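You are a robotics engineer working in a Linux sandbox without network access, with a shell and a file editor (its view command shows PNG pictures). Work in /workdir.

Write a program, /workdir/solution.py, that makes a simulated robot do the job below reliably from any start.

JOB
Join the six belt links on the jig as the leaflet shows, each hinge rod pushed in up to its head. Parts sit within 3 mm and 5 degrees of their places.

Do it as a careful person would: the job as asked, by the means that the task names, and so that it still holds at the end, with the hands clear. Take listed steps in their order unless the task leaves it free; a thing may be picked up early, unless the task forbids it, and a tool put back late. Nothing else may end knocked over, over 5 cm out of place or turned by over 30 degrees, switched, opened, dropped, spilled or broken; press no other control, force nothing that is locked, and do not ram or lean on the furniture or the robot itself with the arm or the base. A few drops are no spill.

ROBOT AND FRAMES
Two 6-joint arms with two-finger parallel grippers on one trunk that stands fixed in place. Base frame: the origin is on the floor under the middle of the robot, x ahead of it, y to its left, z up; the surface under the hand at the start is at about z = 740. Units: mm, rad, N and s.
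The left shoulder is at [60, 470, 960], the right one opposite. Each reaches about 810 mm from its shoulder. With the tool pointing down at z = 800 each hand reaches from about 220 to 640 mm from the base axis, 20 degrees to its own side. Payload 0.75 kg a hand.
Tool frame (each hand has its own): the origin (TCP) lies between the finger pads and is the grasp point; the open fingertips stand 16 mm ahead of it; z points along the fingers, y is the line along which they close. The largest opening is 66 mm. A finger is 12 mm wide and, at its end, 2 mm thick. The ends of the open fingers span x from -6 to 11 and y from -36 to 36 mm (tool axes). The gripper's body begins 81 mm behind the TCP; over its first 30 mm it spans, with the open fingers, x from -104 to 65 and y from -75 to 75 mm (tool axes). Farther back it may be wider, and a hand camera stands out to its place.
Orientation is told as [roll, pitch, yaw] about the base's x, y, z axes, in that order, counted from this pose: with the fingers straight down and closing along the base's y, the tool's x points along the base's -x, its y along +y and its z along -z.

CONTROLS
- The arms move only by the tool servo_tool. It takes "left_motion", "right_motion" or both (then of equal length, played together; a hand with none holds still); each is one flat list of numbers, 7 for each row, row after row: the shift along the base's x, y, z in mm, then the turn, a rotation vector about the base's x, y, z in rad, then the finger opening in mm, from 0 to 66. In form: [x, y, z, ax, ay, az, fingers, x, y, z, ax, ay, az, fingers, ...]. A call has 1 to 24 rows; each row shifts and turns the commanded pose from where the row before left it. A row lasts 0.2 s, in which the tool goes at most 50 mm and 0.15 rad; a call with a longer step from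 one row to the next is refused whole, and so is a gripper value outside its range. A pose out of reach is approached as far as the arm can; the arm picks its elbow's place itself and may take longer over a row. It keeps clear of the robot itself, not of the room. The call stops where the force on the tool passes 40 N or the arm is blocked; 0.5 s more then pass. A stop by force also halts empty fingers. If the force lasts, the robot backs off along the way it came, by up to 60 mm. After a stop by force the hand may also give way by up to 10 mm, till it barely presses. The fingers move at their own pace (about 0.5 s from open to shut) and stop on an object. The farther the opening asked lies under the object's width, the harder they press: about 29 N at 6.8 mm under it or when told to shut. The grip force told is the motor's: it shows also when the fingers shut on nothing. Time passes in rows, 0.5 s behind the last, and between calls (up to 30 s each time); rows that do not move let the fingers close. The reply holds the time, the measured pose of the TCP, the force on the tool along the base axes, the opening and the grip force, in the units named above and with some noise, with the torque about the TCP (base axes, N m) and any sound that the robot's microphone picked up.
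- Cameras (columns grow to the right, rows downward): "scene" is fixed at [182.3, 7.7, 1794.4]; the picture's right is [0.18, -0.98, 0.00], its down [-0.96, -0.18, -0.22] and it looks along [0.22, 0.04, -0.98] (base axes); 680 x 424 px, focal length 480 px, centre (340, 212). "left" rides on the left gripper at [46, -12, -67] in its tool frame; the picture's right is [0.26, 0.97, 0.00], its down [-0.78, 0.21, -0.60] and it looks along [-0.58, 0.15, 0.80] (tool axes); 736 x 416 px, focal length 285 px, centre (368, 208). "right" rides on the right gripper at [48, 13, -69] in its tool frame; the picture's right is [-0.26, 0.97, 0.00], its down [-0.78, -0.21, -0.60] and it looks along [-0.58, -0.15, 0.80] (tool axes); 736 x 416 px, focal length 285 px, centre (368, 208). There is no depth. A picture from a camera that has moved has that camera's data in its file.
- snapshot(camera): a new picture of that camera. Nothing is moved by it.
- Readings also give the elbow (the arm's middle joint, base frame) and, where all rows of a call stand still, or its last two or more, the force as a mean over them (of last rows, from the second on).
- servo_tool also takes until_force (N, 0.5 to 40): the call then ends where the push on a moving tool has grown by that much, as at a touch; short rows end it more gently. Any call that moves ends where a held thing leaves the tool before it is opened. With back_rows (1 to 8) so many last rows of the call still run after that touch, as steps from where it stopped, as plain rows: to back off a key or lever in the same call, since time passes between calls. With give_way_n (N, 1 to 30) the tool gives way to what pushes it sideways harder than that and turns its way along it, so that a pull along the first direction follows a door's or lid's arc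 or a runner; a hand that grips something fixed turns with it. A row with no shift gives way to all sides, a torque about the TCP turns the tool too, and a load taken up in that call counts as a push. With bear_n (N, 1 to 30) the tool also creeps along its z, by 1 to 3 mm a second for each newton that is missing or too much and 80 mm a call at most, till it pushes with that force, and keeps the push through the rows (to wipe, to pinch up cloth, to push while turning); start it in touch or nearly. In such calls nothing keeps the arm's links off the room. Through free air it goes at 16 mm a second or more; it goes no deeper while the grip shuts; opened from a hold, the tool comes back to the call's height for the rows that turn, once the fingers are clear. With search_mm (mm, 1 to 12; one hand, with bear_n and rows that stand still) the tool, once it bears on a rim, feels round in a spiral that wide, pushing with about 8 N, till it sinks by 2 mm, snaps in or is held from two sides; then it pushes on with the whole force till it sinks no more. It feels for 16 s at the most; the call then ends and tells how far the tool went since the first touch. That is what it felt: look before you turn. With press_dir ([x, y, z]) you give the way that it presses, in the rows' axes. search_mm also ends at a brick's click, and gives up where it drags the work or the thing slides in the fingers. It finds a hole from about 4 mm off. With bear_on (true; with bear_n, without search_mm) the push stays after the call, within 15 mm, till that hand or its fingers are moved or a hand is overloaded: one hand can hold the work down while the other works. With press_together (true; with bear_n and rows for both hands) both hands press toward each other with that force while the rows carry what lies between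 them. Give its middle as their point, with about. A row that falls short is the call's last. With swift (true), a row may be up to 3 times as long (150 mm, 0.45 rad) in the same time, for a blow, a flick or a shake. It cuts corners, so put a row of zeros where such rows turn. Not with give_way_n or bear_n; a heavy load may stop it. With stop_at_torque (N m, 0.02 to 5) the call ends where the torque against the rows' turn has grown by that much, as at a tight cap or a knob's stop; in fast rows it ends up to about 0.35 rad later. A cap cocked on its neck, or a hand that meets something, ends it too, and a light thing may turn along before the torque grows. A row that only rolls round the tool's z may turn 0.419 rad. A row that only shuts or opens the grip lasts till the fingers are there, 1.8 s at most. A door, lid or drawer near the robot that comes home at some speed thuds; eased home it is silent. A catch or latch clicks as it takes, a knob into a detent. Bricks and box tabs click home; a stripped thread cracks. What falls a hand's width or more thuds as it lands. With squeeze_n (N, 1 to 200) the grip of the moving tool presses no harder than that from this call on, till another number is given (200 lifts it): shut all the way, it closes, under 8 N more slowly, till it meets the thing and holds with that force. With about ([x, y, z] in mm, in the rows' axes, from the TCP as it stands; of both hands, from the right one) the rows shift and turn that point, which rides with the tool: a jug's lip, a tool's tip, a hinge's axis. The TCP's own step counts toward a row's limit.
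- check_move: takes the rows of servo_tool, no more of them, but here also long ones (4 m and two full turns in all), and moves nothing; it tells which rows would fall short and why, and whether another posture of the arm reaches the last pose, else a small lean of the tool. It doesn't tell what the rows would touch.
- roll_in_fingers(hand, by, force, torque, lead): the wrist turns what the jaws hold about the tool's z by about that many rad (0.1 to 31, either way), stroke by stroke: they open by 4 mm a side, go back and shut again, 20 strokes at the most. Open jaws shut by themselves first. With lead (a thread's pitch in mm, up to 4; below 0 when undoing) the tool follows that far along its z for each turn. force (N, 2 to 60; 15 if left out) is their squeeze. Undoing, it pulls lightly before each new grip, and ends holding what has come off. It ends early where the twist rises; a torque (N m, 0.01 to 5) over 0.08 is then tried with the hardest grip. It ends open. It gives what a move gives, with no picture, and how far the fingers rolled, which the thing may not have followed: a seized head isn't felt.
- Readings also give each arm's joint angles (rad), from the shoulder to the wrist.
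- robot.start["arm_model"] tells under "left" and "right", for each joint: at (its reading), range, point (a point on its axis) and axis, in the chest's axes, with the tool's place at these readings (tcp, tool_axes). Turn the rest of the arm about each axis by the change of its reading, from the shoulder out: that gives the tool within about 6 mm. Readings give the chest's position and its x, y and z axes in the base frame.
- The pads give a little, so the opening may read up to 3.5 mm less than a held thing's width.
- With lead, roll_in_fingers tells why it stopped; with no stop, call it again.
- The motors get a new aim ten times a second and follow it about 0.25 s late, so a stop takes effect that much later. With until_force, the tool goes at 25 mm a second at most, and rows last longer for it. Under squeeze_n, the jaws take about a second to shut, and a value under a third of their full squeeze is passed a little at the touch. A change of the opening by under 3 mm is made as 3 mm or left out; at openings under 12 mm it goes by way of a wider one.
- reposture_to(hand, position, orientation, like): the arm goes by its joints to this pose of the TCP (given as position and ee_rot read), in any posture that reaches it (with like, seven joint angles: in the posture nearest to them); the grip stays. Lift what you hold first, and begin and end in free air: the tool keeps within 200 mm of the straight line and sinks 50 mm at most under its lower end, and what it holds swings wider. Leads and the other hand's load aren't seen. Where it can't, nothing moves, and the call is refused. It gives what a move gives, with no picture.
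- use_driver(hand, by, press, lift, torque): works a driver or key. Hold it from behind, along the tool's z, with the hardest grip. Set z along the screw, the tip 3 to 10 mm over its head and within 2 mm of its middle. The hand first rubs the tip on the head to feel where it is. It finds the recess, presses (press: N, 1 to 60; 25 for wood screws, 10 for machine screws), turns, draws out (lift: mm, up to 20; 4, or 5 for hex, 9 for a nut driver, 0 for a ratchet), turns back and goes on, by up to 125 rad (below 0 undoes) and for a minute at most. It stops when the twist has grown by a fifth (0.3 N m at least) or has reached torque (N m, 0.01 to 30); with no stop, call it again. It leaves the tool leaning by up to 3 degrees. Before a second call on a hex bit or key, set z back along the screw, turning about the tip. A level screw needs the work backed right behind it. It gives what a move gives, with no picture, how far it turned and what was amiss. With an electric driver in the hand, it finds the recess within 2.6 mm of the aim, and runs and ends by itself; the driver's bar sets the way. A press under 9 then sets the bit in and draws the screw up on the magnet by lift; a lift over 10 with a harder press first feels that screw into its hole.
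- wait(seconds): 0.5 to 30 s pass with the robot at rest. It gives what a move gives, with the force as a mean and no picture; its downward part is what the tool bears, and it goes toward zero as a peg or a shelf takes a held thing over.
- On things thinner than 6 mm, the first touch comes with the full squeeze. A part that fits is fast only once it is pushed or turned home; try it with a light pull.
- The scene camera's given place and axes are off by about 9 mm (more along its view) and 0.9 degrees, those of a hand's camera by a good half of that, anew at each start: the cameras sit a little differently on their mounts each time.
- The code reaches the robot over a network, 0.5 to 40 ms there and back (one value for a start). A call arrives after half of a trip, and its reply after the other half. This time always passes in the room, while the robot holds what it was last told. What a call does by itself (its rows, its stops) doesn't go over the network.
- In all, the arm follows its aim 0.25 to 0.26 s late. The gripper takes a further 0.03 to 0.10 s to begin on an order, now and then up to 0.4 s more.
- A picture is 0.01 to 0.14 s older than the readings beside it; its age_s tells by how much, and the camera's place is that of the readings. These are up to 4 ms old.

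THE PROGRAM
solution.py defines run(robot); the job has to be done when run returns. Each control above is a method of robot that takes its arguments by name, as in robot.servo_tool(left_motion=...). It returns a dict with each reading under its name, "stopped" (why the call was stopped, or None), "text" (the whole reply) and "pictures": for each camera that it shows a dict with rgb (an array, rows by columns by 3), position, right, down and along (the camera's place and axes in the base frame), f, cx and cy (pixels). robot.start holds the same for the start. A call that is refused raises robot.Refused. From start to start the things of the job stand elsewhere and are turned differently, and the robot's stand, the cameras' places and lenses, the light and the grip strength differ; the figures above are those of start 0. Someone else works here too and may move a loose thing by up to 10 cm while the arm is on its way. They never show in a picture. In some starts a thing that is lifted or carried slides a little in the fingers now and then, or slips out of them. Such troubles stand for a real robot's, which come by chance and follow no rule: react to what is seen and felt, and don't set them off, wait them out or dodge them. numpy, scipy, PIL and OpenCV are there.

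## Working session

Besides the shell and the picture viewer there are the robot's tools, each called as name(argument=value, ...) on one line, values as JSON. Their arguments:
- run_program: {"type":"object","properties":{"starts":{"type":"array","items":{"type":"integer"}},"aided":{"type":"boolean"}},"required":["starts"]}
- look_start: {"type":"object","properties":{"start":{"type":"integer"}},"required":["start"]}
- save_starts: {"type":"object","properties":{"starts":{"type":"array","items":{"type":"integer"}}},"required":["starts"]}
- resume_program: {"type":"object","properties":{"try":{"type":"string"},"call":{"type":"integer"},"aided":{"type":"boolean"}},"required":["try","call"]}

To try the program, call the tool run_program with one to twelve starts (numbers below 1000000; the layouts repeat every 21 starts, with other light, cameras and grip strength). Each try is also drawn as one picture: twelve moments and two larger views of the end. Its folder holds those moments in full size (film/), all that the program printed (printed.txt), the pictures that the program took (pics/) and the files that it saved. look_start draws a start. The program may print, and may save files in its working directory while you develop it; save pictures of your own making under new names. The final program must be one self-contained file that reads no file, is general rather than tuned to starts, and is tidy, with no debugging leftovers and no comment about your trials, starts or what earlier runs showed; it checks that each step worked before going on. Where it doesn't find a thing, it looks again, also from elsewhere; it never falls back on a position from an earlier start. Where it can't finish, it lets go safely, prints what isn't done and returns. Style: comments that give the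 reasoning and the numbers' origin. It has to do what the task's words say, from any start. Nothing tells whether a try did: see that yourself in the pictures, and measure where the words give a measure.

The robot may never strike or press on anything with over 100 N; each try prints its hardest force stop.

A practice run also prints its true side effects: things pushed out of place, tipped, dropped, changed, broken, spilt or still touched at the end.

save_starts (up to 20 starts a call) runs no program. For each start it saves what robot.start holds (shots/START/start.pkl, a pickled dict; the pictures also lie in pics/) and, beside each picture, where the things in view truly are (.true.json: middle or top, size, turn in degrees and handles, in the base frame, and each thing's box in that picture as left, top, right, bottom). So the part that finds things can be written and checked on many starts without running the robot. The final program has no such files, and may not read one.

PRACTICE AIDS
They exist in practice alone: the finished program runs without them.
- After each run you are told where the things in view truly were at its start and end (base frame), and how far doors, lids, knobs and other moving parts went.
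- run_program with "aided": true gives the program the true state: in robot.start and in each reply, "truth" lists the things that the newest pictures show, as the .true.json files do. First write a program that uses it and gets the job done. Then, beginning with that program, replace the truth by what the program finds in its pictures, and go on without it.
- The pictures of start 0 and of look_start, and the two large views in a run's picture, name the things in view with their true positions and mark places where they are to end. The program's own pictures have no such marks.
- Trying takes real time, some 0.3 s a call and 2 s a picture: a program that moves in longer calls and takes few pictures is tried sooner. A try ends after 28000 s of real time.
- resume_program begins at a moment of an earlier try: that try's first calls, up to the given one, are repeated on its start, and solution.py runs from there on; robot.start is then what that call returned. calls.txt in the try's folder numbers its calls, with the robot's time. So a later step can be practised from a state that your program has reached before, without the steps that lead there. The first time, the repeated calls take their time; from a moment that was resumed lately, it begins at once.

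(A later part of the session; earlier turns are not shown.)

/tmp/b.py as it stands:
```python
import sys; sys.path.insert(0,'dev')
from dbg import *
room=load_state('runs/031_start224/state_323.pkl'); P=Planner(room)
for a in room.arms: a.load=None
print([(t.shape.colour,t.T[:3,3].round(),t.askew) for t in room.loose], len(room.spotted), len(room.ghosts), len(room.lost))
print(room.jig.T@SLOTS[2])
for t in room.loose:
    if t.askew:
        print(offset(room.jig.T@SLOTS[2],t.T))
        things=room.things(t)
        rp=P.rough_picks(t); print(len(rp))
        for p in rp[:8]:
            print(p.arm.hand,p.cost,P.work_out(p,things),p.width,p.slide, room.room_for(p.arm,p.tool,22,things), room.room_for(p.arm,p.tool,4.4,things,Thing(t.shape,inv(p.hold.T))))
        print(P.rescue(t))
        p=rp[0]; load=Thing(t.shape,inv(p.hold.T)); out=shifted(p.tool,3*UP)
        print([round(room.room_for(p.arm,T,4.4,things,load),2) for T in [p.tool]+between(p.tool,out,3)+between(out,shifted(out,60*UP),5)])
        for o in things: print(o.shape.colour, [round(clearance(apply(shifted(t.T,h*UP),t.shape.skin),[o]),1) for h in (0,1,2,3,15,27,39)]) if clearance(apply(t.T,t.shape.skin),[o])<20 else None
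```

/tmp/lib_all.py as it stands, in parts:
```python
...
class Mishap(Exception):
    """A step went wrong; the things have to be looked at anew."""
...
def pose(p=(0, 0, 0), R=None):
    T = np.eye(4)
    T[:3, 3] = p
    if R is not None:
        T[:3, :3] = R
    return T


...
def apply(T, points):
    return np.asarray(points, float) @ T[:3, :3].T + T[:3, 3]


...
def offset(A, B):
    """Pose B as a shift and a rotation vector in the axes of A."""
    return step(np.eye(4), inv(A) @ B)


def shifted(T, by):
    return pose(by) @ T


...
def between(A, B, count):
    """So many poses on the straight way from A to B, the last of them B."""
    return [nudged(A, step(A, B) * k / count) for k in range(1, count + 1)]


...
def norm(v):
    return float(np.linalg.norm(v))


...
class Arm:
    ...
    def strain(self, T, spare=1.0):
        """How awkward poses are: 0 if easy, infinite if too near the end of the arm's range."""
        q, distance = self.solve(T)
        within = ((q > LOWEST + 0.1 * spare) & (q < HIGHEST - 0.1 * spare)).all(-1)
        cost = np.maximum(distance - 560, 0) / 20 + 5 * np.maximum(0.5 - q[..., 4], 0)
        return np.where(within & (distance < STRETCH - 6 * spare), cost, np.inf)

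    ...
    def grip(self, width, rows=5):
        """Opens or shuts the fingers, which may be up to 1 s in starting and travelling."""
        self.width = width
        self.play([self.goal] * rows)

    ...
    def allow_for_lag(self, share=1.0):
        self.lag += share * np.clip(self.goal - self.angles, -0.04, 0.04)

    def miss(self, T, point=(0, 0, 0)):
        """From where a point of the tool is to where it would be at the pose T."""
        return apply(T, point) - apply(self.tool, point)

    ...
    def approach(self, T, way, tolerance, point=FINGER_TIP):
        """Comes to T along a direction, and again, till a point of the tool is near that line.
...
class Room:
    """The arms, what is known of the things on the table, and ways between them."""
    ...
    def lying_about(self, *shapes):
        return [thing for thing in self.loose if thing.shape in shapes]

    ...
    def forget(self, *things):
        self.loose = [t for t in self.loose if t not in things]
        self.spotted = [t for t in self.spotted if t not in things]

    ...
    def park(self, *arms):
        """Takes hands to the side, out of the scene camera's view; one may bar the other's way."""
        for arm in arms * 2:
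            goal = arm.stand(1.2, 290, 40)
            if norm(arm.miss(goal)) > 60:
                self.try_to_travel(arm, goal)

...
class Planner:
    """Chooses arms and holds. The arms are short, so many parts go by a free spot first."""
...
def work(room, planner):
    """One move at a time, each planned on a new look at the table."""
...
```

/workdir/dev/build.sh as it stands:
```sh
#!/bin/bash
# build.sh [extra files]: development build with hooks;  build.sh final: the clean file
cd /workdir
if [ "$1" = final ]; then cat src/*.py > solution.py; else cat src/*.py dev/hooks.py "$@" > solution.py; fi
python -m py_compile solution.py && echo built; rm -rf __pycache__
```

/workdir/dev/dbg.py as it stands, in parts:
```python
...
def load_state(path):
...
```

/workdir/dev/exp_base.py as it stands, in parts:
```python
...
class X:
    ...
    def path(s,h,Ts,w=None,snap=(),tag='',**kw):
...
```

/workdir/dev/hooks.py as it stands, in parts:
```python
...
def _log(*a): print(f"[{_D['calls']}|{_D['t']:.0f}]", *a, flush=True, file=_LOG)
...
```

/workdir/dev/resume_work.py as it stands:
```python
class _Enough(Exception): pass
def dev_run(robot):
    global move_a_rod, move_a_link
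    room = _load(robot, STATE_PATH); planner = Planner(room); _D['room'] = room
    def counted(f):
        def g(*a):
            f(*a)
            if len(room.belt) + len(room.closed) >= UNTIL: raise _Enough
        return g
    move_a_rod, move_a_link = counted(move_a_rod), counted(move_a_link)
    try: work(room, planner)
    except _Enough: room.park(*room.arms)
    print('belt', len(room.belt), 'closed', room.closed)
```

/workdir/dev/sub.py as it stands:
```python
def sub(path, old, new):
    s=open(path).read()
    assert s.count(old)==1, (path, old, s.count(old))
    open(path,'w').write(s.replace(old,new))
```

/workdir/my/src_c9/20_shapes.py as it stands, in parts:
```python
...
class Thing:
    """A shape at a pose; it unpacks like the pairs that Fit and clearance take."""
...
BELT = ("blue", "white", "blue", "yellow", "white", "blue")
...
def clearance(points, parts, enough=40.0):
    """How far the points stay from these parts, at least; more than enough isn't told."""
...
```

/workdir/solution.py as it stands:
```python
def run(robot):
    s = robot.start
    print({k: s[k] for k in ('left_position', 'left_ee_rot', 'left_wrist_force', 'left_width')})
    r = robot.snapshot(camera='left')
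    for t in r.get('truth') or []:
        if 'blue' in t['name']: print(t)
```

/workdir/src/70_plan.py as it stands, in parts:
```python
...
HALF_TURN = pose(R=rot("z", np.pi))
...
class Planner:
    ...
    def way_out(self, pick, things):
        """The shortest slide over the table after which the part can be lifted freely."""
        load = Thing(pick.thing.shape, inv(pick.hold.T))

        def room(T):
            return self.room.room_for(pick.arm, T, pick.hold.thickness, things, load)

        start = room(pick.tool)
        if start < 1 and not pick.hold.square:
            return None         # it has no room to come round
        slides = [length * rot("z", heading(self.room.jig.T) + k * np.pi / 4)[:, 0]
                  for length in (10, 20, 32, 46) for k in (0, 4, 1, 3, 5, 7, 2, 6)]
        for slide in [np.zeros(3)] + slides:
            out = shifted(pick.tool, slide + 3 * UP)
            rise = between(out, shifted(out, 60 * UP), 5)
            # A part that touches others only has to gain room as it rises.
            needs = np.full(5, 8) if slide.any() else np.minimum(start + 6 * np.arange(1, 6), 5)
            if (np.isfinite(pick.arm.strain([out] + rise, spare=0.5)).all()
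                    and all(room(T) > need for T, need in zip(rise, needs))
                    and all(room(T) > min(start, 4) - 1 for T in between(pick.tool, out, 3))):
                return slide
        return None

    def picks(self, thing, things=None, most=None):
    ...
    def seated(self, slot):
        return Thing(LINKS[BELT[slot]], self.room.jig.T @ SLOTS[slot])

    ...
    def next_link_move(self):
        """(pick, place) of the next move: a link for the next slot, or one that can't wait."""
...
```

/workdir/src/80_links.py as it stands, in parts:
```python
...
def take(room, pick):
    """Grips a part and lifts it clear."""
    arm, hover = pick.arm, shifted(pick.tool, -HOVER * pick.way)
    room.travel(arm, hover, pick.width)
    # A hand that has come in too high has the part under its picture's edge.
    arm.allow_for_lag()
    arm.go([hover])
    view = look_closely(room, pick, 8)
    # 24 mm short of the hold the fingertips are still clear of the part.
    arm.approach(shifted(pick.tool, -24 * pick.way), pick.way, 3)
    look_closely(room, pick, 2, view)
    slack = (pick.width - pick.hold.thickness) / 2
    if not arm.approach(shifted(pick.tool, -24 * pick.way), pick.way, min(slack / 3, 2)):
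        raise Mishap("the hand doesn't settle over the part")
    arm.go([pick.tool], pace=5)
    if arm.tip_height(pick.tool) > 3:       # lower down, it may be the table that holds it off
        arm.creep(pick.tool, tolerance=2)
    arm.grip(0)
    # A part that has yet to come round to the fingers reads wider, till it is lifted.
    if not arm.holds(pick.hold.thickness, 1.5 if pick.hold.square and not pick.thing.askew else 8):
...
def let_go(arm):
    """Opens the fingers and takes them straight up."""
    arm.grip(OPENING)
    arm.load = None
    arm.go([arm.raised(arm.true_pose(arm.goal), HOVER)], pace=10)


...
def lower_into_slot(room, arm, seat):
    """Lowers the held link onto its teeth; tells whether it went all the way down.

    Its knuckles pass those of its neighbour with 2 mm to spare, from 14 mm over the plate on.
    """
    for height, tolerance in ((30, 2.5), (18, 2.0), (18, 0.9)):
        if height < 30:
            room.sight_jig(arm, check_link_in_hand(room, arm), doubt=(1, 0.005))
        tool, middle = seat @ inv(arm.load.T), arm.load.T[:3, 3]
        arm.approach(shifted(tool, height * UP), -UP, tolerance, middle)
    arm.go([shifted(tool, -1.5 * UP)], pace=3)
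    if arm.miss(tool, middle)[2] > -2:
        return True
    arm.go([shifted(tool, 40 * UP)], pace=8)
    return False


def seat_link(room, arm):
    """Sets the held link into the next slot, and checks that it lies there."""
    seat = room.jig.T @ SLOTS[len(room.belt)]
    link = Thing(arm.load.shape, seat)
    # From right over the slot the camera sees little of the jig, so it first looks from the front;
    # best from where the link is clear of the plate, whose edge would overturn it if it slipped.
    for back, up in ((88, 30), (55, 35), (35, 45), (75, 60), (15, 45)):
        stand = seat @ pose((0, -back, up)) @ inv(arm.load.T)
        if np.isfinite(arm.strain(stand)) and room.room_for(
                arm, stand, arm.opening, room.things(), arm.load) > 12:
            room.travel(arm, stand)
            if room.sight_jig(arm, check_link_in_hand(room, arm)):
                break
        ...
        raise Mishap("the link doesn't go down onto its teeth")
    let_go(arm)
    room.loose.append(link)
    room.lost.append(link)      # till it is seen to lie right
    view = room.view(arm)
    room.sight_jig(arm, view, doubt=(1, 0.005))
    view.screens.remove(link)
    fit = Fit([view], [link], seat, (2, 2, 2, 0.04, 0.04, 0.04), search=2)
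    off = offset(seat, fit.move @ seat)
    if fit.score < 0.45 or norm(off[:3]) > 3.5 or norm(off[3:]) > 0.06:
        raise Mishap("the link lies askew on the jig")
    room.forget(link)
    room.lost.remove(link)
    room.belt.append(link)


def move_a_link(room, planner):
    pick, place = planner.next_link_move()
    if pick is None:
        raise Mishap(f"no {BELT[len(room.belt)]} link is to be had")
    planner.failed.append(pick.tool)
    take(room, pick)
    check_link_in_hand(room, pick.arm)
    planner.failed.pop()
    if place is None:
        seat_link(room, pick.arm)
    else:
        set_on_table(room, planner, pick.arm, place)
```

```bash
cd /workdir; grep -n "def clearance" -A22 src/20_shapes.py; grep -n "class Thing" -A28 src/20_shapes.py; cat dev/sub.py; grep "MISHAP\|TAKE\|END\|DROPPED" runs/031_start215/log.txt | cut -c1-200;  grep "MISHAP\|END\|DROPPED" runs/031_start226/log.txt | cut -c1-200
```

```text
289:def clearance(points, parts, enough=40.0):
290-    """How far the points stay from these parts, at least; more than enough isn't told."""
291-    least = enough
292-    for shape, T in parts:
293-        local = (points - T[:3, 3]) @ T[:3, :3]
294-        for planes, middle, radius in shape.bulk:
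295-            near = local[((local - middle) ** 2).sum(1) < (radius + enough) ** 2]
296-            if len(near):
297-                least = min(least, (near @ planes[:, :3].T + planes[:, 3]).max(1).min())
298-    return least
299-
300-
109:class Thing:
110-    """A shape at a pose; it unpacks like the pairs that Fit and clearance take."""
111-
112-    def __init__(self, shape, T, askew=False):
113-        self.shape, self.T = shape, T
114-        self.askew = askew                  # it lies tilted, or on top of something
115-
116-    def __iter__(self):
117-        return iter((self.shape, self.T))
118-
119-    @property
120-    def middle(self):
121-        return apply(self.T, self.shape.middle)
122-
123-    def is_at(self, other, within=None):
124-        """Whether this may be the other part; two rods can lie much closer than two links."""
125-        within = within or (20 if self.shape is ROD else 30)
126-        return self.shape is other.shape and norm((self.middle - other.middle)[:2]) < within
127-
128-
129-# All sizes of parts were measured by fitting these shapes to close pictures of them.
130-# Links and jig: x runs along the belt, y along the hinges away from the robot, z up.
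131-PITCH = 50.0                    # from hinge to hinge
132-HINGE_Z = 7.0                   # hinge axis over a link's underside
133-BODY_Z = 14.0                   # a link's body; its rib stands on it
134-HALF_WIDTH = 42.0               # from a link's middle to its end faces
135-KNUCKLES = (35.4, 7.1, -21.2)   # where they are along the hinge on the side toward -x
136-RIB_TOP = {"blue": 29.0, "yellow": 29.0, "white": 50.0}
137-JIG_Z = TABLE + 45.0            # top of the jig's plate
def sub(path, old, new):
    s=open(path).read()
    assert s.count(old)==1, (path, old, s.count(old))
    open(path,'w').write(s.replace(old,new))
[42|117] TAKE blue left cost 0.1 at [402.  376.7 740. ] lean 28 tip [ 0.   8.  20.3] w 22.0 slide [0. 0. 0.] way [-0. -0. -1.]
[81|200] TAKE white left cost 0.1 at [571.  358.8 740. ] lean 28 tip [ 0.   8.  35.3] w 22.0 slide [0. 0. 0.] way [-0. -0. -1.]
[124|288] TAKE blue right cost 0.3 at [494.8  -2.9 740. ] lean 35 tip [ 0.   8.  20.9] w 22.0 slide [0. 0. 0.] way [-0. -0. -1.]
[152|350] TAKE blue left cost 0.4 at [489.9  17.9 740. ] lean 41 tip [ 0.   8.  21.3] w 22.0 slide [0. 0. 0.] way [-0. -0. -1.]
[171|393] MISHAP the fingers have missed the part ['run', 'work', 'move_a_link', 'take', 'take']
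[187|447] TAKE blue left cost 0.4 at [412.5 -21.6 740. ] lean 41 tip [ 0.   8.  21.3] w 22.0 slide [0. 0. 0.] way [-0. -0. -1.]
[232|536] TAKE yellow left cost 0.5 at [518.1 558.9 740. ] lean 46 tip [ 0.   0.  21.6] w 22.0 slide [0. 0. 0.] way [-0. -0. -1.]
[272|620] TAKE white left cost 0.1 at [396.8 236.5 740. ] lean 28 tip [ 0.   8.  35.3] w 22.0 slide [0. 0. 0.] way [-0. -0. -1.]
[300|688] TAKE white right cost 1.0 at [463.2 111.8 740. ] lean 46 tip [  0.  -14.   36.6] w 22.0 slide [0. 0. 0.] way [-0. -0. -1.]
[325|740] DROPPED white [596.    3.1 837. ] from goal [-0. -0. 52.] opening 0.0
[325|740] MISHAP the right arm stopped: the held thing left the tool ['move_a_link', 'seat_link', 'travel', 'try_to_travel', 'go']
[347|818] TAKE white ASKEW right cost 1.6 at [609.4 -14.  793.6] lean 60 tip [  0. -29.  44.] w 22.0 slide [0. 0. 0.] way [ 0.9 -0.1 -0.5]
[377|882] TAKE white right cost 0.5 at [485.   15.4 740. ] lean 46 tip [ 0.   0.  36.6] w 22.0 slide [0. 0. 0.] way [-0. -0. -1.]
[419|966] TAKE blue left cost 2.4 at [758.8 410.5 740. ] lean 35 tip [-27.    7.1   5.9] w 22.0 slide [0. 0. 0.] way [-0. -0. -1.]
[452|1035] TAKE blue right cost 0.4 at [484.6  13.5 740. ] lean 41 tip [ 0.   0.  21.3] w 22.0 slide [0. 0. 0.] way [-0. -0. -1.]
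[498|1133] TAKE orange right cost 1.2 at [ 497.9 -363.6  769. ] lean 20 tip [ 0.  -7.7 -5. ] w 19.0 slide [0. 0. 0.] way [-0. -0. -1.]
[526|1197] TAKE orange left cost 1.0 at [430.7  15.4 745.5] lean 18 tip [ 0.  -7.7 -2.8] w 22.0 slide [0. 0. 0.] way [-0. -0. -1.]
[583|1316] TAKE orange right cost 2.0 at [ 456.3 -209.2  769. ] lean 41 tip [ 0.  -6.8 -5. ] w 22.0 slide [0. 0. 0.] way [-0. -0. -1.]
[676|1517] TAKE orange right cost 1.1 at [ 486.4 -325.1  769. ] lean 20 tip [ 0.  -7.7 -5. ] w 19.0 slide [0. 0. 0.] way [-0. -0. -1.]
[766|1711] TAKE orange right cost 1.6 at [ 476.5 -286.3  769. ] lean 20 tip [ 0.  -7.7 -5. ] w 22.0 slide [0. 0. 0.] way [-0. -0. -1.]
[850|1892] TAKE orange right cost 1.5 at [ 467.1 -248.   769. ] lean 20 tip [ 0.  -7.7 -5. ] w 22.0 slide [0. 0. 0.] way [-0. -0. -1.]
[868|1928] DROPPED orange [ 469.1 -194.3  806. ] from goal [ -35.8 -171.3   14. ] opening 0.0
[868|1928] MISHAP the right arm stopped: the held thing left the tool ['work', 'move_a_rod', 'thread', 'try_to_travel', 'go']
[886|1982] TAKE orange ASKEW right cost 0.0 at [ 404.6 -210.8  752.3] lean 46 tip [ 0.  -7.4 -5. ] w 22.0 slide [0. 0. 0.] way [ 0.7  0.  -0.7]
[911|2039] TAKE orange right cost 0.7 at [ 418.4 -219.6  745.5] lean 8 tip [ 0.  -7.9 -5. ] w 22.0 slide [0. 0. 0.] way [-0. -0. -1.]
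[999|2227] END real 2940 cpu 234 pics 190
[180|414] DROPPED blue [568.6  83.3 881. ] from goal [ 28.6 108.5  96. ] opening 0.0
[180|414] MISHAP the left arm stopped: the held thing left the tool ['move_a_link', 'seat_link', 'travel', 'try_to_travel', 'go']
[426|973] MISHAP the part isn't where it was ['work', 'move_a_link', 'take', 'take', 'look_closely']
[481|1120] MISHAP the part isn't where it was ['work', 'move_a_link', 'take', 'take', 'look_closely']
[586|1361] DROPPED orange [410.   25.1 827.6] from goal [-39.4 -25.7  35.6] opening 0.0
[586|1361] MISHAP the right arm stopped: the held thing left the tool ['work', 'move_a_rod', 'thread', 'try_to_travel', 'go']
[956|2146] END real 3037 cpu 261 pics 178
```

```bash
cd /workdir; awk -F'[][|]' '$2>=152 && $2<=190' runs/031_start215/log.txt | cut -c1-200; echo; awk -F'[][|]' '$2>=410 && $2<=500' runs/031_start226/log.txt | cut -c1-200 | grep -v "learn\|approach\|genexpr"
```

```text
[152|350] SURVEY belt 2 hinged [] links [('b', 490, 18), ('b', 759, 410), ('y', 518, 559), ('w', 397, 236)] rods 5 spotted 0
[152|350] TAKE blue left cost 0.4 at [489.9  17.9 740. ] lean 41 tip [ 0.   8.  21.3] w 22.0 slide [0. 0. 0.] way [-0. -0. -1.]
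[158|375]     fit63 look_closely sc 0.77 n 225 mv [ 0.2 -1.1  0.1][ 0.  -0.2 -0.5]
[158|375]     fit64 <genexpr> sc 0.70 n 96 mv [-0.  -0.3  0.4][-0.1 -0.  -0.2]
[158|375]     fit65 <genexpr> sc 0.51 n 364 mv [-0.1 -0.2 -0.2][-0.7  0.   0.2]
[159|377]     approach left ok=True n=1 miss [ 0.2  0.9 -1.4] turn [-0.1  0.1  0.6] lag [  6.1   4.8 -40.3 -24.3  23.9  31.7] F [ 1.6 -1.7  1.7]
[161|378]     fit66 look_closely sc 0.72 n 335 mv [-0.3  0.2  0. ][-0.   0.2  0.2]
[161|378]     fit67 look_closely sc 0.70 n 559 mv [ 0.2 -0.5  0.1][ 0.2 -0.  -0.2]
[163|384]     approach left ok=True n=2 miss [-1.7  0.1 -1.4] turn [0.2 0.5 0.1] lag [  5.6   4.2 -45.5 -14.3  19.3  16.3] F [-3.9  5.1  2.2]
[169|390]     grip left 0 -> 0.0 miss before [-0.1 -1.3  0.7] F [ 0.5 -1.7  0.9]
[170|392]     grip left 22.0 -> 22.1 miss before [ 0.1 -1.6  1.2] F [-2.2  4.3  1.4]
[171|393] MISHAP the fingers have missed the part ['run', 'work', 'move_a_link', 'take', 'take']
[179|412] SURVEY belt 2 hinged [] links [('b', 413, -22), ('b', 759, 410), ('y', 518, 559), ('w', 397, 237)] rods 5 spotted 0
[184|432]     fit68 fitted sc 0.79 n 1274 mv [ 1.2  0.9 -0.4][ 0.1  0.1 -0. ]
[184|432]       learn left n=7 off [ 22.8  -1.1  -6.  -45.1  -4.6   4. ] shift [ 9.6 15.4 -1.3] local [ 0.  -1.2 -0.1][ 0.  -0.2 -0. ]
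[184|432]     fit69 strays blue views 1 starts 1 cpu 0 [412.2 -22.2 738. ] tilt 0 hd -2
[187|447] TAKE blue left cost 0.4 at [412.5 -21.6 740. ] lean 41 tip [ 0.   8.  21.3] w 22.0 slide [0. 0. 0.] way [-0. -0. -1.]

[413|935]     grip right 22.0 -> 22.0 miss before [ 0.3  0.1 -1.8] F [-0.5 -1.1  0.3]
[416|937]     fit134 fitted sc 0.79 n 419 mv [-0.1 -0.3 -0.4][ 0.1  0.1 -0.1]
[416|937]     fit135 seat_link sc 0.78 n 276 mv [ 0.1 -0.5 -0.1][-0.   0.3  0.3]
[420|951] SURVEY belt 5 hinged [] links [('b', 555, 165)] rods 5 spotted 0
[420|951] TAKE blue left cost 0.6 at [555.4 164.6 740. ] lean 20 tip [ 0.   8.  19.7] w 12.4 slide [7.2 7.  0. ] way [-0. -0. -1.]
[426|973]     fit136 look_closely sc 0.28 n 283 mv [-0.   2.2 -1.9][ 0.2 -0.2  2.3]
[426|973] MISHAP the part isn't where it was ['work', 'move_a_link', 'take', 'take', 'look_closely']
[433|990] SURVEY belt 5 hinged [] links [('b', 555, 164)] rods 5 spotted 0
[438|1007]     fit138 fitted sc 0.59 n 319 mv [ 0.5 -0.3  1.3][-0.  -0.3 -0.5]
[438|1007]     fit139 strays blue views 1 starts 84 cpu 9 [556.4 154.5 765. ] tilt 148 hd -169
[442|1025]     fit140 fitted sc 0.73 n 235 mv [ 1.  -2.  -0.1][-0.3 -0.3  0.4]
[442|1025]     fit141 strays blue views 2 starts 1 cpu 0 [555.4 155.2 766.6] tilt 148 hd -169
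[445|1038] TAKE blue ASKEW left cost 2.4 at [555.4 155.2 766.6] lean 43 tip [-20.5  35.4   7. ] w 22.0 slide [0. 0. 0.] way [ 0.1 -0.7 -0.7]
[450|1050]     fit142 look_closely sc 0.65 n 325 mv [ 0.6 -0.8 -1.4][-0.3  1.   0.2]
[454|1056]     fit145 look_closely sc 0.66 n 292 mv [-0.2  0.  -0. ][ 0.1 -0.  -0. ]
[454|1056]     fit146 look_closely sc 0.65 n 616 mv [ 0.1 -0.  -0. ][-0.1  0.   0. ]
[458|1063]     grip left 0 -> 12.3 miss before [ 0.4 -0.6  1.4] F [-4.4  2.   2.2]
[461|1066]     fit147 check_link_in_hand sc 0.68 n 243 mv [ 1.8  0.5 -0.8][0.1 0.4 0. ]
[466|1075]     fit148 check_link_in_hand sc 0.73 n 244 mv [ 0.1 -0.1  0.3][ 0.1 -0.7  0.2]
[466|1075]     fit149 fitted sc 0.00 n 0 mv [0. 0. 0.][0. 0. 0.]
[466|1075]     fit150 fitted sc 0.00 n 0 mv [0. 0. 0.][0. 0. 0.]
[470|1083]     grip left 22.0 -> 22.4 miss before [ 0.8 -1.1  0.4] F [-3.   1.6  1.7]
[475|1099] SURVEY belt 5 hinged [] links [('b', 559, 191)] rods 5 spotted 0
[475|1099] TAKE blue left cost 0.2 at [559.2 191.3 740. ] lean 20 tip [ 0.   8.  19.7] w 22.0 slide [0. 0. 0.] way [-0. -0. -1.]
[481|1120]     fit151 look_closely sc 0.21 n 241 mv [-4.   8.5 -1.2][-0.1  0.1 -0.1]
[481|1120] MISHAP the part isn't where it was ['work', 'move_a_link', 'take', 'take', 'look_closely']
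[488|1136] SURVEY belt 5 hinged [] links [('b', 488, 182)] rods 5 spotted 0
[493|1154]     fit154 fitted sc 0.62 n 264 mv [ 0.8  0.3 -0.1][-0.1 -0.4 -0.4]
[493|1154]     fit155 strays blue views 1 starts 1 cpu 0 [489.  181.  738.4] tilt 1 hd 153
[496|1167] TAKE blue left cost 0.4 at [488.3 181.8 740. ] lean 10 tip [ 0.   8.  18.9] w 22.0 slide [0. 0. 0.] way [-0. -0. -1.]
```

```bash
cd /workdir; cp -r src my/src_c10a; cat > /tmp/e.py <<'EOF'
import sys; sys.path.insert(0,'dev')
from sub import sub
L='src/80_links.py'
sub(L,'''    arm.go([shifted(tool, -1.5 * UP)], pace=3)
    if arm.miss(tool, middle)[2] > -2:
        return True
''','''    arm.go([shifted(tool, -1.5 * UP)], pace=3)
    # A link on top of something is 5 mm or more short. One that hangs on the teeth's slopes
    # gets a push; the soft joints make 3 mm deeper some 5 N.
    if -5 < arm.miss(tool, middle)[2] < -2:
        arm.go([shifted(tool, -4.5 * UP)], pace=3)
    if arm.miss(tool, middle)[2] > -3:
        return True
''')
sub(L,'''def seat_link(room, arm):
    """Sets the held link into the next slot, and checks that it lies there."""
    seat = room.jig.T @ SLOTS[len(room.belt)]
    link = Thing(arm.load.shape, seat)
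''','''def lies_in(seat, T):
    """Whether a link at the pose T, which is the same from both ends, lies in this slot."""
    offs = [offset(seat, T @ turn) for turn in (np.eye(4), HALF_TURN)]
    return any(norm(off[:3]) < 3.5 and norm(off[3:]) < 0.06 for off in offs)


def seat_link(room, arm, link):
    """Sets the held link where the next one belongs, and checks that it lies there."""
    seat = link.T
''')
sub(L,'''    arm.allow_for_lag()
    if not any(lower_into_slot(room, arm, seat) for _ in range(4)):
        raise Mishap("the link doesn't go down onto its teeth")
    let_go(arm)
    room.loose.append(link)
    room.lost.append(link)      # till it is seen to lie right
''','''    arm.allow_for_lag()
    room.lost.append(link)      # the slot is to be searched, unless the link is seen to lie right
    if not any(lower_into_slot(room, arm, seat) for _ in range(4)):
        raise Mishap("the link doesn't go down onto its teeth")
    let_go(arm)
    room.loose.append(link)
''')
sub(L,'''    off = offset(seat, fit.move @ seat)
    if fit.score < 0.45 or norm(off[:3]) > 3.5 or norm(off[3:]) > 0.06:
''','''    if fit.score < 0.45 or not lies_in(seat, fit.move @ seat):
''')
sub(L,'''def move_a_link(room, planner):
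    pick, place = planner.next_link_move()
    if pick is None:
        raise Mishap(f"no {BELT[len(room.belt)]} link is to be had")
''','''def move_a_link(room, planner):
    link = planner.seated(len(room.belt))
    for thing in room.lying_about(link.shape):
        if lies_in(link.T, thing.T):        # it has slipped from the fingers right over its slot
            room.forget(thing)
            room.belt.append(link)
            return
    pick, place = planner.next_link_move()
    if pick is None:
        raise Mishap(f"no {link.shape.colour} link is to be had")
    in_the_slot = [thing for thing in room.loose if thing.askew
                   and clearance(apply(link.T, link.shape.skin), [thing]) < 0]
    if place is None and in_the_slot:
        raise Mishap("a fallen link lies in the way")
''')
sub(L,'''        seat_link(room, pick.arm)
''','''        seat_link(room, pick.arm, link)
''')
sub('src/70_plan.py','''            needs = np.full(5, 8) if slide.any() else np.minimum(start + 6 * np.arange(1, 6), 5)
            if (np.isfinite(pick.arm.strain([out] + rise, spare=0.5)).all()
                    and all(room(T) > need for T, need in zip(rise, needs))
                    and all(room(T) > min(start, 4) - 1 for T in between(pick.tool, out, 3))):
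                return slide
''','''            needs = np.full(5, 8) if slide.any() else np.minimum(start + 6 * np.arange(1, 6), 5)
            along = between(pick.tool, out, 3) if slide.any() else []
            if (np.isfinite(pick.arm.strain([out] + rise, spare=0.5)).all()
                    and all(room(T) > need for T, need in zip(rise, needs))
                    and all(room(T) > min(start, 4) - 1 for T in along)):
                return slide
''')
EOF
python /tmp/e.py; python /tmp/b.py; awk 'length>100' src/*; sed -n 137,200p src/20_shapes.py
```

```text
[('yellow', array([521., 295., 740.]), False), ('white', array([305., 361., 740.]), False), ('orange', array([ 411., -299.,  769.]), False), ('orange', array([ 436., -183.,  769.]), False), ('orange', array([ 419., -261.,  769.]), False), ('orange', array([ 427., -222.,  769.]), False), ('orange', array([ 444., -144.,  769.]), False), ('blue', array([467.,  79., 785.]), True)] 1 0 0
[[ -0.01   1.    -0.   467.15]
 [ -1.    -0.01   0.    79.26]
 [  0.     0.     1.   785.  ]
 [  0.     0.     0.     1.  ]]
[-0.2  -0.23  0.13 -0.01  0.   -3.14]
212
left 0.13869219055841228 inf 12.4 None 5.1768463151289765 -0.38880338305214934
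left 0.20093414960113412 inf 12.4 None 5.17810618224626 -0.38880338305214934
left 0.20535885722507893 inf 12.4 None 5.214994683525958 -0.38880338305214934
left 0.2608652381980153 inf 12.4 None 5.1754096110231345 -0.38880338305214934
left 0.26760081626780075 inf 12.4 None 5.2162545506432565 -0.38880338305214934
left 0.327531904864682 inf 12.4 None 5.213557979420138 -0.38880338305214934
left 0.36558499331767513 inf 12.4 None 5.173946589079087 -0.38880338305214934
left 0.37546707480056707 inf 12.4 None 5.160280614443479 -0.38880338305214934
(inf, None, None)
[np.float64(-0.39), np.float64(-1.33), np.float64(-2.33), np.float64(-3.33), np.float64(1.19), np.float64(13.15), np.float64(15.4), np.float64(15.4), np.float64(15.4)]
None [np.float64(-0.3), np.float64(-1.3), np.float64(-2.3), np.float64(-3.3), np.float64(5.9), np.float64(17.9), np.float64(29.9)]
white [np.float64(-0.4), np.float64(-1.3), np.float64(-2.3), np.float64(-3.3), np.float64(1.2), np.float64(13.1), np.float64(15.4)]
JIG_Z = TABLE + 45.0            # top of the jig's plate
TOOTH_Z = 9.0
HEAD, HEAD_RADIUS, SHAFT = 18.0, 5.5, 83.0
ROD_Z = TABLE + 29.0            # axis of a rod that lies in the rest
# The leaflet, from left to right: its steps 2 to 4 set these down, step 5 adds the rods.
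BELT = ("blue", "white", "blue", "yellow", "white", "blue")


def link_shape(colour):
    """Three knuckles a side, staggered so that the link is the same after half a turn."""
    s = Shape(colour, (0, 0, HINGE_Z))
    s.block(0, 0, (16.9, HALF_WIDTH), 0, BODY_Z)
    s.block(0, 0, (2.2, 40), BODY_Z, RIB_TOP[colour])
    for side, y in itertools.product((-1, 1), KNUCKLES):
        x, y = side * PITCH / 2, -side * y
        s.cone(x, HINGE_Z, y - 6.1, y + 6.1, 7.1, 7.1)
        s.solid(box((side * 16, x), (y - 6.1, y + 6.1), (0.7, 13.3)))
        for face in (-1, 1):
            s.ring(x, y + 6.1 * face, HINGE_Z, 7.1, face)
            s.ring(x, y + 6.1 * face, HINGE_Z, 3.9, face, bore=True)
            s.line((side * 17, y + 6.1 * face, 13.3), (side * 22, y + 6.1 * face, 13.3),
                   (0, 0, 1), (0, face, 0))
    s.keep_off((-32, 32), (-HALF_WIDTH, HALF_WIDTH), (0, BODY_Z))
    s.keep_off((-2.2, 2.2), (-40, 40), (BODY_Z, RIB_TOP[colour]))
    return s


def jig_shape():
    """A plate on two legs, with a pair of tapered teeth for each link."""
    s = Shape()
    s.block(0, 0, (164, 39), -11.8, 0, gap=3)
    for k, y in itertools.product(range(6), (-26, 26)):
        s.block((k - 2.5) * PITCH, y, (5.6, 6.6), 0, 5, gap=4)
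        s.block((k - 2.5) * PITCH, y, (5.6, 6.6), 5, TOOTH_Z, (3.6, 4.6), foot=False, gap=4)
    for x in (-140, 140):
        s.solid(box((x - 12, x + 12), (-20, 20), (-45, -12)))
        s.keep_off((x - 12, x + 12), (-20, 20), (-45, -12))
        s.keep_off((x, x * 1.22), (-12, 12), (-45, -38))        # the leg's foot
    s.keep_off((-164, 164), (-39, 39), (-12, 0))
    s.keep_off((-131, 131), (-32, 32), (0, TOOTH_Z))
    return s


def rod_shape():
    """Its origin is at the head's shoulder, and y runs to the point."""
    s = Shape("orange", (0, (SHAFT - HEAD) / 2, 0))
    s.cone(0, 0, -HEAD + 0.4, 0, 5.4, 5.4)
    s.cone(0, 0, 0, SHAFT - 6.5, 2.75, 2.75)
    s.cone(0, 0, SHAFT - 6.5, SHAFT, 2.75, 1.1)
    s.ring(0, -HEAD + 0.4, 0, 5.3, -1)
    s.ring(0, 0, 0, 5.3, 1)
    s.ring(0, SHAFT, 0, 1.1, 1)
    s.keep_off((-HEAD_RADIUS, HEAD_RADIUS), (-HEAD, 0), (-HEAD_RADIUS, HEAD_RADIUS))
    s.keep_off((-2.7, 2.7), (0, SHAFT), (-2.7, 2.7))
    return s


END_FOR_END = pose((0, SHAFT - HEAD, 0), rot("z", np.pi))


def lying(x, y, direction):
    """A rod on the table: it rests on its head's shoulder and on the end of its shaft."""
    return flat(x, y, TABLE + HEAD_RADIUS, direction) @ pose(R=rot("x", -2.75 / 76.5))
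```

```bash
cd /workdir; cat > /tmp/e.py <<'EOF'
import sys; sys.path.insert(0,'dev')
from sub import sub
sub('src/70_plan.py','''            needs = np.full(5, 8) if slide.any() else np.minimum(start + 6 * np.arange(1, 6), 5)
''','''            needs = np.full(5, 8) if slide.any() else np.minimum(start + 6 * np.arange(5), 5)
''')
EOF
python /tmp/e.py; python /tmp/b.py | sed -n 7,18p
cat > /tmp/cfg.py <<'EOF'
STATE_PATH, UNTIL = '/workdir/runs/031_start224/state_277.pkl', 4
EOF
cat > /tmp/p.py <<'EOF'
import sys; sys.path.insert(0,'dev')
from dbg import *
room=load_state('runs/031_start224/state_277.pkl'); print([(t.shape.colour,t.T[:3,3]) for t in room.lost], [a.load for a in room.arms])
EOF
python /tmp/p.py; dev/build.sh dev/resume_work.py /tmp/cfg.py
```

```text
212
left 0.13869219055841228 1.2339156430725708 12.4 [0. 0. 0.] 5.1768463151289765 -0.38880338305214934
left 0.20093414960113412 1.0977152819052474 12.4 [0. 0. 0.] 5.17810618224626 -0.38880338305214934
left 0.20535885722507893 1.237148458409538 12.4 [0. 0. 0.] 5.214994683525958 -0.38880338305214934
left 0.2608652381980153 1.3750721160592942 12.4 [0. 0. 0.] 5.1754096110231345 -0.38880338305214934
left 0.26760081626780075 1.1009480972422132 12.4 [0. 0. 0.] 5.2162545506432565 -0.38880338305214934
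left 0.327531904864682 1.3783049313962603 12.4 [0. 0. 0.] 5.213557979420138 -0.38880338305214934
left 0.36558499331767513 1.433221716693583 12.4 [0. 0. 0.] 5.173946589079087 -0.38880338305214934
left 0.37546707480056707 0.96895396688963 12.4 [0. 0. 0.] 5.160280614443479 -0.38880338305214934
(np.float64(1.2986494315063815), <Pick object at 0x7f96dc33eba0>, array([[  0.,   1.,   0., 364.],
       [ -1.,   0.,   0.,  64.],
       [  0.,   0.,   1., 740.],
[('blue', array([466.8 ,  79.53, 803.41]))] [None, None]
built
```

resume_program(try="031_start224", call=277)

```text
start 224: the program ran to its end; ended at 913 s after 143 calls; force stops 0; side effects: bt link5 on the floor; picture: runs/036_start224/film.png
truly, at the start (base frame, mm): blue belt link middle [299.0, 583.0, 754.0], turned 125.0 degrees; white flight link middle [311.0, 368.0, 765.0], turned 93.0 degrees; blue belt link middle [419.0, 507.0, 754.0], turned 69.0 degrees; yellow marker link middle [531.0, 305.0, 754.0], turned 160.0 degrees; white flight link middle [373.0, 132.0, 765.0], turned 2.0 degrees; blue belt link middle [677.0, 542.0, 754.0], turned -142.0 degrees; hinge rod middle [492.0, -147.0, 769.0], turned -101.0 degrees; hinge rod middle [484.0, -187.0, 769.0], turned -101.0 degrees; hinge rod middle [476.0, -226.0, 769.0], turned -101.0 degrees; hinge rod middle [469.0, -265.0, 769.0], turned -101.0 degrees; hinge rod middle [461.0, -305.0, 769.0], turned -101.0 degrees; notched rod rest middle [486.0, -228.0, 755.0], turned -101.0 degrees; leaflet middle [740.0, 117.0, 873.0], turned -92.0 degrees
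truly, at the end (base frame, mm): blue belt link middle [299.0, 583.0, 754.0], turned 125.0 degrees; white flight link middle [311.0, 368.0, 765.0], turned 93.0 degrees; blue belt link middle [480.0, 85.0, 799.0], turned 90.0 degrees; yellow marker link middle [480.0, 35.0, 799.0], turned -90.0 degrees; white flight link middle [479.0, 152.0, 816.0], turned -93.0 degrees; hinge rod middle [492.0, -147.0, 769.0], turned -101.0 degrees; hinge rod middle [484.0, -187.0, 769.0], turned -101.0 degrees; hinge rod middle [476.0, -226.0, 769.0], turned -101.0 degrees; hinge rod middle [469.0, -265.0, 769.0], turned -101.0 degrees; hinge rod middle [461.0, -305.0, 769.0], turned -101.0 degrees
Trying again: the jig doesn't show past the link
belt 4 closed set()
```

```bash
cd /workdir; cut -c1-190 runs/036_start224/log.txt | grep -v "genexpr\|learn" | head -90
```

```text
[1|0] SURVEY belt 2 hinged [] links [('b', 327, 238), ('b', 296, 574), ('y', 521, 295), ('w', 305, 361)] rods 5 spotted 0
[6|625]     fit1 fitted sc 0.39 n 1218 mv [-0.   0.8 -0.2][ 0.1 -0.3  0.4]
[6|625]     fit2 fitted sc 0.39 n 1218 mv [-0.   1.  -0.2][ 0.2 -0.3  0.5]
[9|640] TAKE blue left cost 0.1 at [327.2 237.8 740. ] lean 28 tip [ 0.   8.  20.3] w 22.0 slide [0. 0. 0.] way [-0. -0. -1.]
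[15|658]     fit3 look_closely sc 0.74 n 266 mv [ 1.1 -0.6 -1. ][-0.2 -0.2 -0.6]
[16|660]     approach left ok=True n=1 miss [-1.4  1.1 -1.2] turn [-0.   0.2 -0.3] lag [ 12.  -35.1  11.1 -12.5 -20.3   7.2] F [ 0.3 -0.7  2. ]
[18|662]     fit6 look_closely sc 0.69 n 358 mv [ 0.6 -0.5  0.3][-0.  -0.1  0. ]
[18|662]     fit7 look_closely sc 0.63 n 628 mv [-0.2  0.5 -0.4][0.2 0.2 0.2]
[19|664]     approach left ok=True n=1 miss [-0.8  0.8 -0.5] turn [ 0.  -0.2 -0.2] lag [ 12.  -35.1  11.1 -12.5 -20.3   7.2] F [ 0.7 -0.3  2.7]
[22|668]     grip left 0 -> 3.9 miss before [-0.4 -0.4  0.2] F [ 1.4 -0.7  4.3]
[25|671]     fit8 check_link_in_hand sc 0.70 n 300 mv [-0.8  0.  -0.8][-0.8  0.5 -0.2]
[30|687]     fit9 check_link_in_hand sc 0.70 n 300 mv [0. 0. 0.][-0.4  0.1 -0.2]
[30|687]     fit10 fitted sc 0.62 n 604 mv [-0.1 -1.1 -1.3][-0.1  0.3 -0.1]
[33|694]     approach left ok=True n=2 miss [-0.4 -0.1 -1. ] turn [-0.  -0.   0.1] lag [ -1.1  -7.6 -43.9 -24.7  47.9  32.8] F [ 0.1 -0.8  1. ]
[35|695]     fit11 check_link_in_hand sc 0.75 n 299 mv [ 0.  0. -0.][ 0.   0.1 -0.1]
[35|695]     fit12 fitted sc 0.38 n 408 mv [-0.  -0.4 -0.3][ 0.1  0.  -0. ]
[35|695]     fit13 fitted sc 0.38 n 409 mv [-0.1 -0.4 -0.2][ 0.1  0.2 -0. ]
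[36|698]     approach left ok=True n=1 miss [-0.7  0.9 -0.9] turn [-0.   0.2  0.1] lag [ -1.1  -7.6 -43.9 -24.7  47.9  32.8] F [ 0.9 -1.6  2.6]
[38|699]     fit14 check_link_in_hand sc 0.75 n 300 mv [-0.1 -0.   0.1][-0.   0.3  0. ]
[38|699]     fit15 fitted sc 0.38 n 381 mv [ 0.1 -0.5  0. ][ 0.1  0.1 -0. ]
[38|699]     fit16 fitted sc 0.39 n 379 mv [-0.3 -0.4 -0.3][ 0.   0.5 -0. ]
[43|712]     approach left ok=True n=5 miss [-0.3  0.6 -0.7] turn [-0.   0.1 -0.1] lag [  5.9  -5.8 -43.2 -28.3  45.7  30.8] F [ 0.5 -1.7  3.1]
[45|716]     grip left 22.0 -> 21.8 miss before [ 0.   0.1 -1. ] F [ 0.7 -1.3  2.2]
[48|719]     fit17 fitted sc 0.38 n 557 mv [ 0.3  0.  -0.4][ 0.2  0.  -0.1]
[48|719]     fit18 fitted sc 0.45 n 518 mv [-0.7  0.3 -3.2][-0.4  0.9 -0.1]
[48|719]     fit19 seat_link sc 0.72 n 244 mv [ 0.3  0.  -0.9][ 0.1  0.3 -0. ]
[52|733] SURVEY belt 3 hinged [] links [('b', 296, 574), ('y', 521, 295), ('w', 305, 361)] rods 5 spotted 0
[52|733] TAKE yellow left cost 0.1 at [520.6 295.2 740. ] lean 28 tip [ 0.   8.  20.3] w 22.0 slide [0. 0. 0.] way [-0. -0. -1.]
[57|751]     fit20 look_closely sc 0.78 n 261 mv [2.6 3.4 0.2][ 0.2 -0.5  0.3]
[59|756]     approach left ok=True n=2 miss [-0.6 -1.9 -0.2] turn [ 0.   0.3 -0.4] lag [ -5.4 -38.3  21.   12.5 -34.2 -14.2] F [ 0.5 -1.   1.8]
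[61|757]     fit23 look_closely sc 0.75 n 361 mv [0.  0.3 0.4][-0.1  0.2 -0.1]
[61|757]     fit24 look_closely sc 0.75 n 622 mv [-0.  -0.2 -0.2][ 0.  -0.2  0.1]
[62|760]     approach left ok=True n=1 miss [-0.3 -1.5  0.8] turn [-0.1 -0.1 -0.3] lag [ -5.4 -38.3  21.   12.5 -34.2 -14.2] F [-0.8  0.6  1.9]
[65|764]     grip left 0 -> 3.9 miss before [-0.5 -1.4  0.5] F [-3.9  0.5  3.9]
[68|766]     fit25 check_link_in_hand sc 0.73 n 297 mv [-1.5  0.1 -0.4][-0.5 -0.7 -0.2]
[73|777]     fit26 check_link_in_hand sc 0.71 n 298 mv [ 0.4  0.1 -0.3][-0.3  0.4 -0.2]
[73|777]     fit27 fitted sc 0.48 n 789 mv [ 2.4 -1.3  0.1][0.7 0.6 0.2]
[73|777]     fit28 fitted sc 0.48 n 788 mv [ 2.3 -1.2  0. ][0.7 0.6 0.2]
[76|780]     fit29 check_link_in_hand sc 0.72 n 298 mv [ 0.   0.  -0.1][-0.1  0.1  0. ]
[76|780]     fit30 fitted sc 0.49 n 849 mv [ 3.1 -2.6 -0.6][ 0.   0.4 -0. ]
[76|780]     fit31 fitted sc 0.48 n 849 mv [ 3.1 -2.6 -0.6][ 0.   0.4 -0. ]
[79|783]     fit32 check_link_in_hand sc 0.70 n 296 mv [-0.3 -0.1 -0.1][ 0.2 -0.8  0.1]
[79|783]     fit33 fitted sc 0.46 n 763 mv [ 2.5 -3.2 -0.7][ 0.   0.8 -0.1]
[79|783]     fit34 fitted sc 0.46 n 762 mv [ 2.4 -3.3 -0.8][ 0.   0.8 -0.1]
[82|786]     fit35 check_link_in_hand sc 0.71 n 297 mv [0.2 0.  0.2][-0.2  0.7 -0.1]
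[82|786]     fit36 fitted sc 0.44 n 870 mv [ 2.8 -2.8 -0.9][ 0.1  0.6 -0.1]
[82|786]     fit37 fitted sc 0.44 n 885 mv [ 4.2 -2.6 -1. ][0.1 0.1 0.1]
[85|789]     fit38 check_link_in_hand sc 0.71 n 298 mv [ 0.  -0.   0.1][-0.   0.1  0.1]
[85|789]     fit39 fitted sc 0.35 n 632 mv [ 1.6 -6.  -5.6][-2.   0.2  1.5]
[85|789]     fit40 fitted sc 0.37 n 632 mv [-1.7 -6.7 -5. ][-2.3  2.2  1.2]
[85|789] MISHAP the jig doesn't show past the link ['dev_run', 'work', 'g', 'move_a_link', 'seat_link']
[91|797]     fit41 check_link_in_hand sc 0.71 n 306 mv [ 2.5 -0.   4.6][ 0.8 -2.3  0.1]
[91|797]     fit42 fitted sc 0.90 n 196 mv [ 0.1  1.2 -0.4][0.  0.3 0.1]
[93|802]     approach left ok=True n=2 miss [-1.3  0.7 -0.4] turn [ 0.2  0.2 -0. ] lag [  4.3 -10.  -33.  -33.   31.6  37.3] F [ 0.2 -0.9  1.9]
[95|805]     grip left 22.0 -> 21.8 miss before [-1.4  0.5 -0.9] F [-1.2  3.3  1.5]
[101|824] SURVEY belt 3 hinged [] links [('b', 296, 574), ('y', 343, 40), ('w', 305, 361)] rods 5 spotted 0
[101|824] TAKE yellow left cost 0.1 at [343.1  40.4 740. ] lean 28 tip [ 0.   8.  20.3] w 22.0 slide [0. 0. 0.] way [-0. -0. -1.]
[107|848]     fit43 look_closely sc 0.74 n 263 mv [ 1.3 -1.1 -1.9][ 0.2 -0.  -0.3]
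[108|851]     approach left ok=True n=1 miss [-0.8 -1.6  1.2] turn [-0.1  0.2 -0.4] lag [  6.7  -5.5 -24.6 -27.5  23.6  24. ] F [0.1 0.9 3.2]
[110|852]     fit46 look_closely sc 0.71 n 354 mv [ 0.1 -0.2  0.5][-0. -0. -0.]
[110|852]     fit47 look_closely sc 0.72 n 618 mv [-0.  -0.  -0.1][-0.2 -0.   0. ]
[111|855]     approach left ok=True n=1 miss [-0.6 -0.1  0. ] turn [ 0.1  0.1 -0. ] lag [  6.7  -5.5 -24.6 -27.5  23.6  24. ] F [ 0.6 -1.   2.3]
[114|859]     grip left 0 -> 3.9 miss before [-0.5 -0.9  0.8] F [-0.1 -2.3  5.9]
[117|861]     fit48 check_link_in_hand sc 0.67 n 301 mv [ 0.4  0.1 -1.5][-0.4 -0.  -0.3]
[120|864]     fit49 check_link_in_hand sc 0.68 n 297 mv [-0.3 -0.1 -0.4][-0.3 -0.9  0.1]
[120|864]     fit50 fitted sc 0.53 n 682 mv [-1.9  0.2  0.2][-0.  -0.2 -0. ]
[120|864]     fit51 fitted sc 0.52 n 682 mv [-2.   0.2  0.1][-0.  -0.2 -0. ]
[124|872]     approach left ok=True n=2 miss [-0.1  0.2 -0.6] turn [-0.3 -0.   0.1] lag [ -1.9   3.6 -51.8 -14.7  50.5  21.9] F [-0.3 -1.2  2. ]
[126|873]     fit52 check_link_in_hand sc 0.69 n 301 mv [0.1 0.1 0.5][-0.   1.3 -0.1]
[126|873]     fit53 fitted sc 0.52 n 564 mv [ 0.5 -0.6 -0.5][-0.1  0.1 -0.1]
[126|873]     fit54 fitted sc 0.52 n 564 mv [ 0.6 -0.5 -0.5][-0.  -0.  -0.1]
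[129|880]     approach left ok=True n=3 miss [-0.6  0.  -0.4] turn [-0.2 -0.1 -0. ] lag [  6.8   1.1 -44.2 -18.1  43.6  23.2] F [ 0.4 -1.2  1.6]
[131|882]     fit55 check_link_in_hand sc 0.70 n 300 mv [ 0.2  0.  -0.3][-0.2 -0.3 -0.1]
[131|882]     fit56 fitted sc 0.57 n 554 mv [-0.4 -0.  -0. ][-0.1 -0.  -0. ]
[135|891]     approach left ok=True n=4 miss [ 0.1 -0.6  0.6] turn [ 0.3  0.2 -0.1] lag [  0.1  -3.2 -32.7 -14.   32.8  15.1] F [ 0.6 -0.1  1.7]
[137|896]     grip left 22.0 -> 21.8 miss before [ 0.3 -0.5 -1.6] F [ 0.7 -1.6 -0.5]
[140|898]     fit57 fitted sc 0.55 n 609 mv [ 0.3 -0.1 -0.3][ 0.1 -0.  -0. ]
[140|898]     fit58 fitted sc 0.55 n 610 mv [ 0.4 -0.  -0.3][ 0.1 -0.1  0. ]
[140|898]     fit59 seat_link sc 0.76 n 246 mv [-0.2  0.3 -0.2][-0.3  0.3 -0.3]
[143|913] END real 431 cpu 42 pics 27
```

View /workdir/runs/036_start224/film.png

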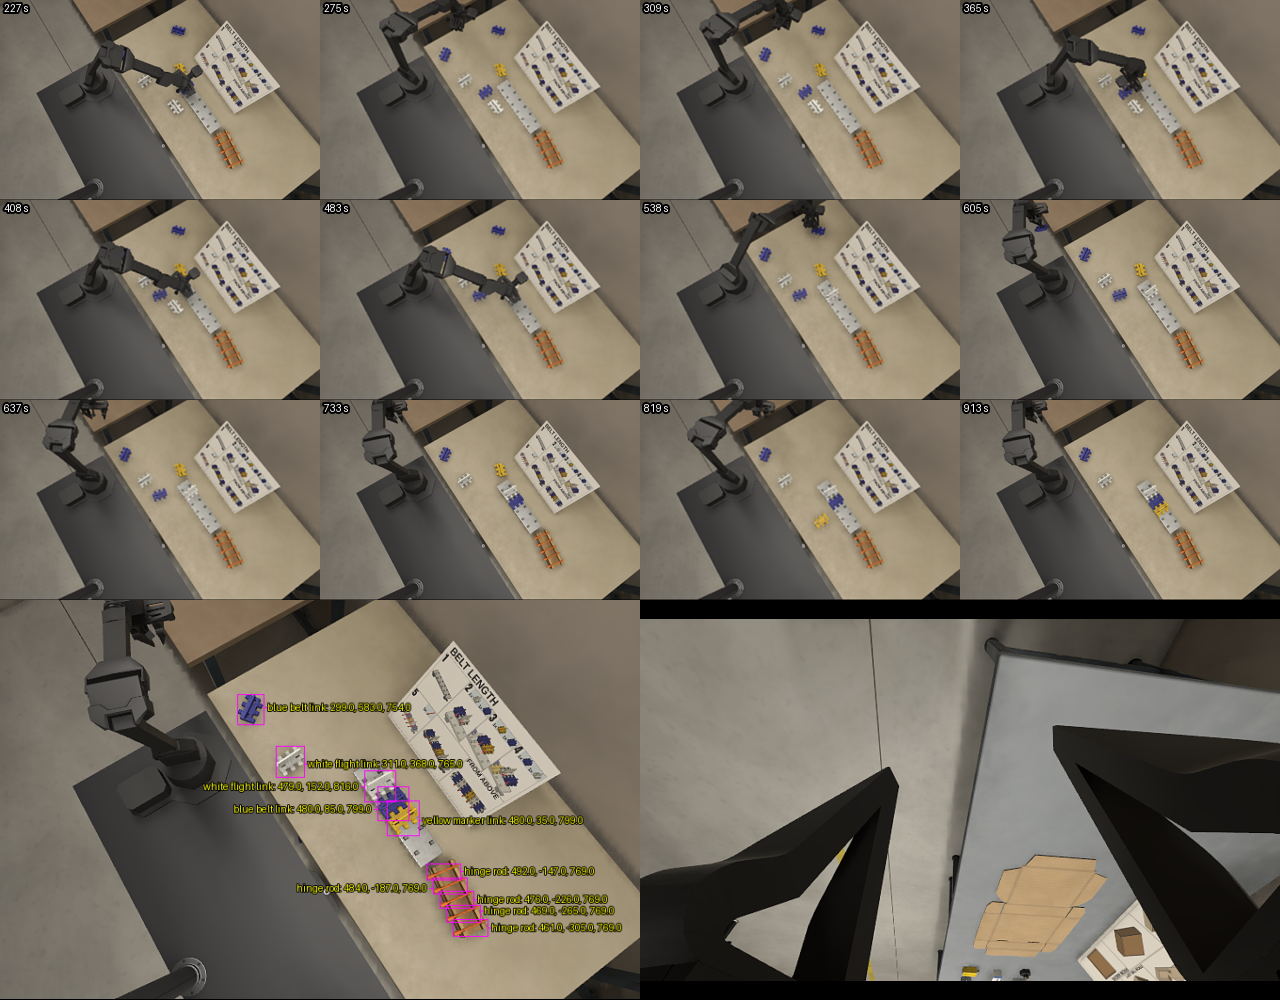

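```bash
cd /workdir; cat > dev/slot_drops.py <<'EOF'


# ================= development: let links go right over their slots
_SD = dict(done=set(), rng=None)
_lower0 = lower_into_slot
def lower_into_slot(room, arm, seat):
    k = len(room.belt)
    if _SD['rng'] is None:
        _SD['rng'] = np.random.default_rng(int(abs(arm.robot.start['left_position'][0]) * 10))
    if k in SLOT_DROPS and k not in _SD['done']:
        _SD['done'].add(k)
        aside = np.r_[_SD['rng'].uniform(-1, 1, 2) * SLOT_DROPS[k], 0]
        tool = seat @ pose(aside) @ inv(arm.load.T)
        arm.approach(shifted(tool, 18 * UP), -UP, 1.5, arm.load.T[:3, 3])
        arm.grip(16); arm.grip(0)
        _log('DROPPED over slot', k, aside, 'opening', arm.opening)
        raise Mishap('the held thing left the tool')
    return _lower0(room, arm, seat)
class _Enough(Exception): pass
def move_a_rod(room, planner): raise _Enough
def dev_run(robot):
    room = Room(robot); planner = Planner(room)
    try: work(room, planner)
    except _Enough: room.park(*room.arms)
    print('belt', len(room.belt))
EOF
echo "SLOT_DROPS = {0: 5, 1: 0, 2: 6, 4: 8, 5: 3}" > /tmp/cfg.py; dev/build.sh dev/slot_drops.py /tmp/cfg.py
```

```text
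built
```

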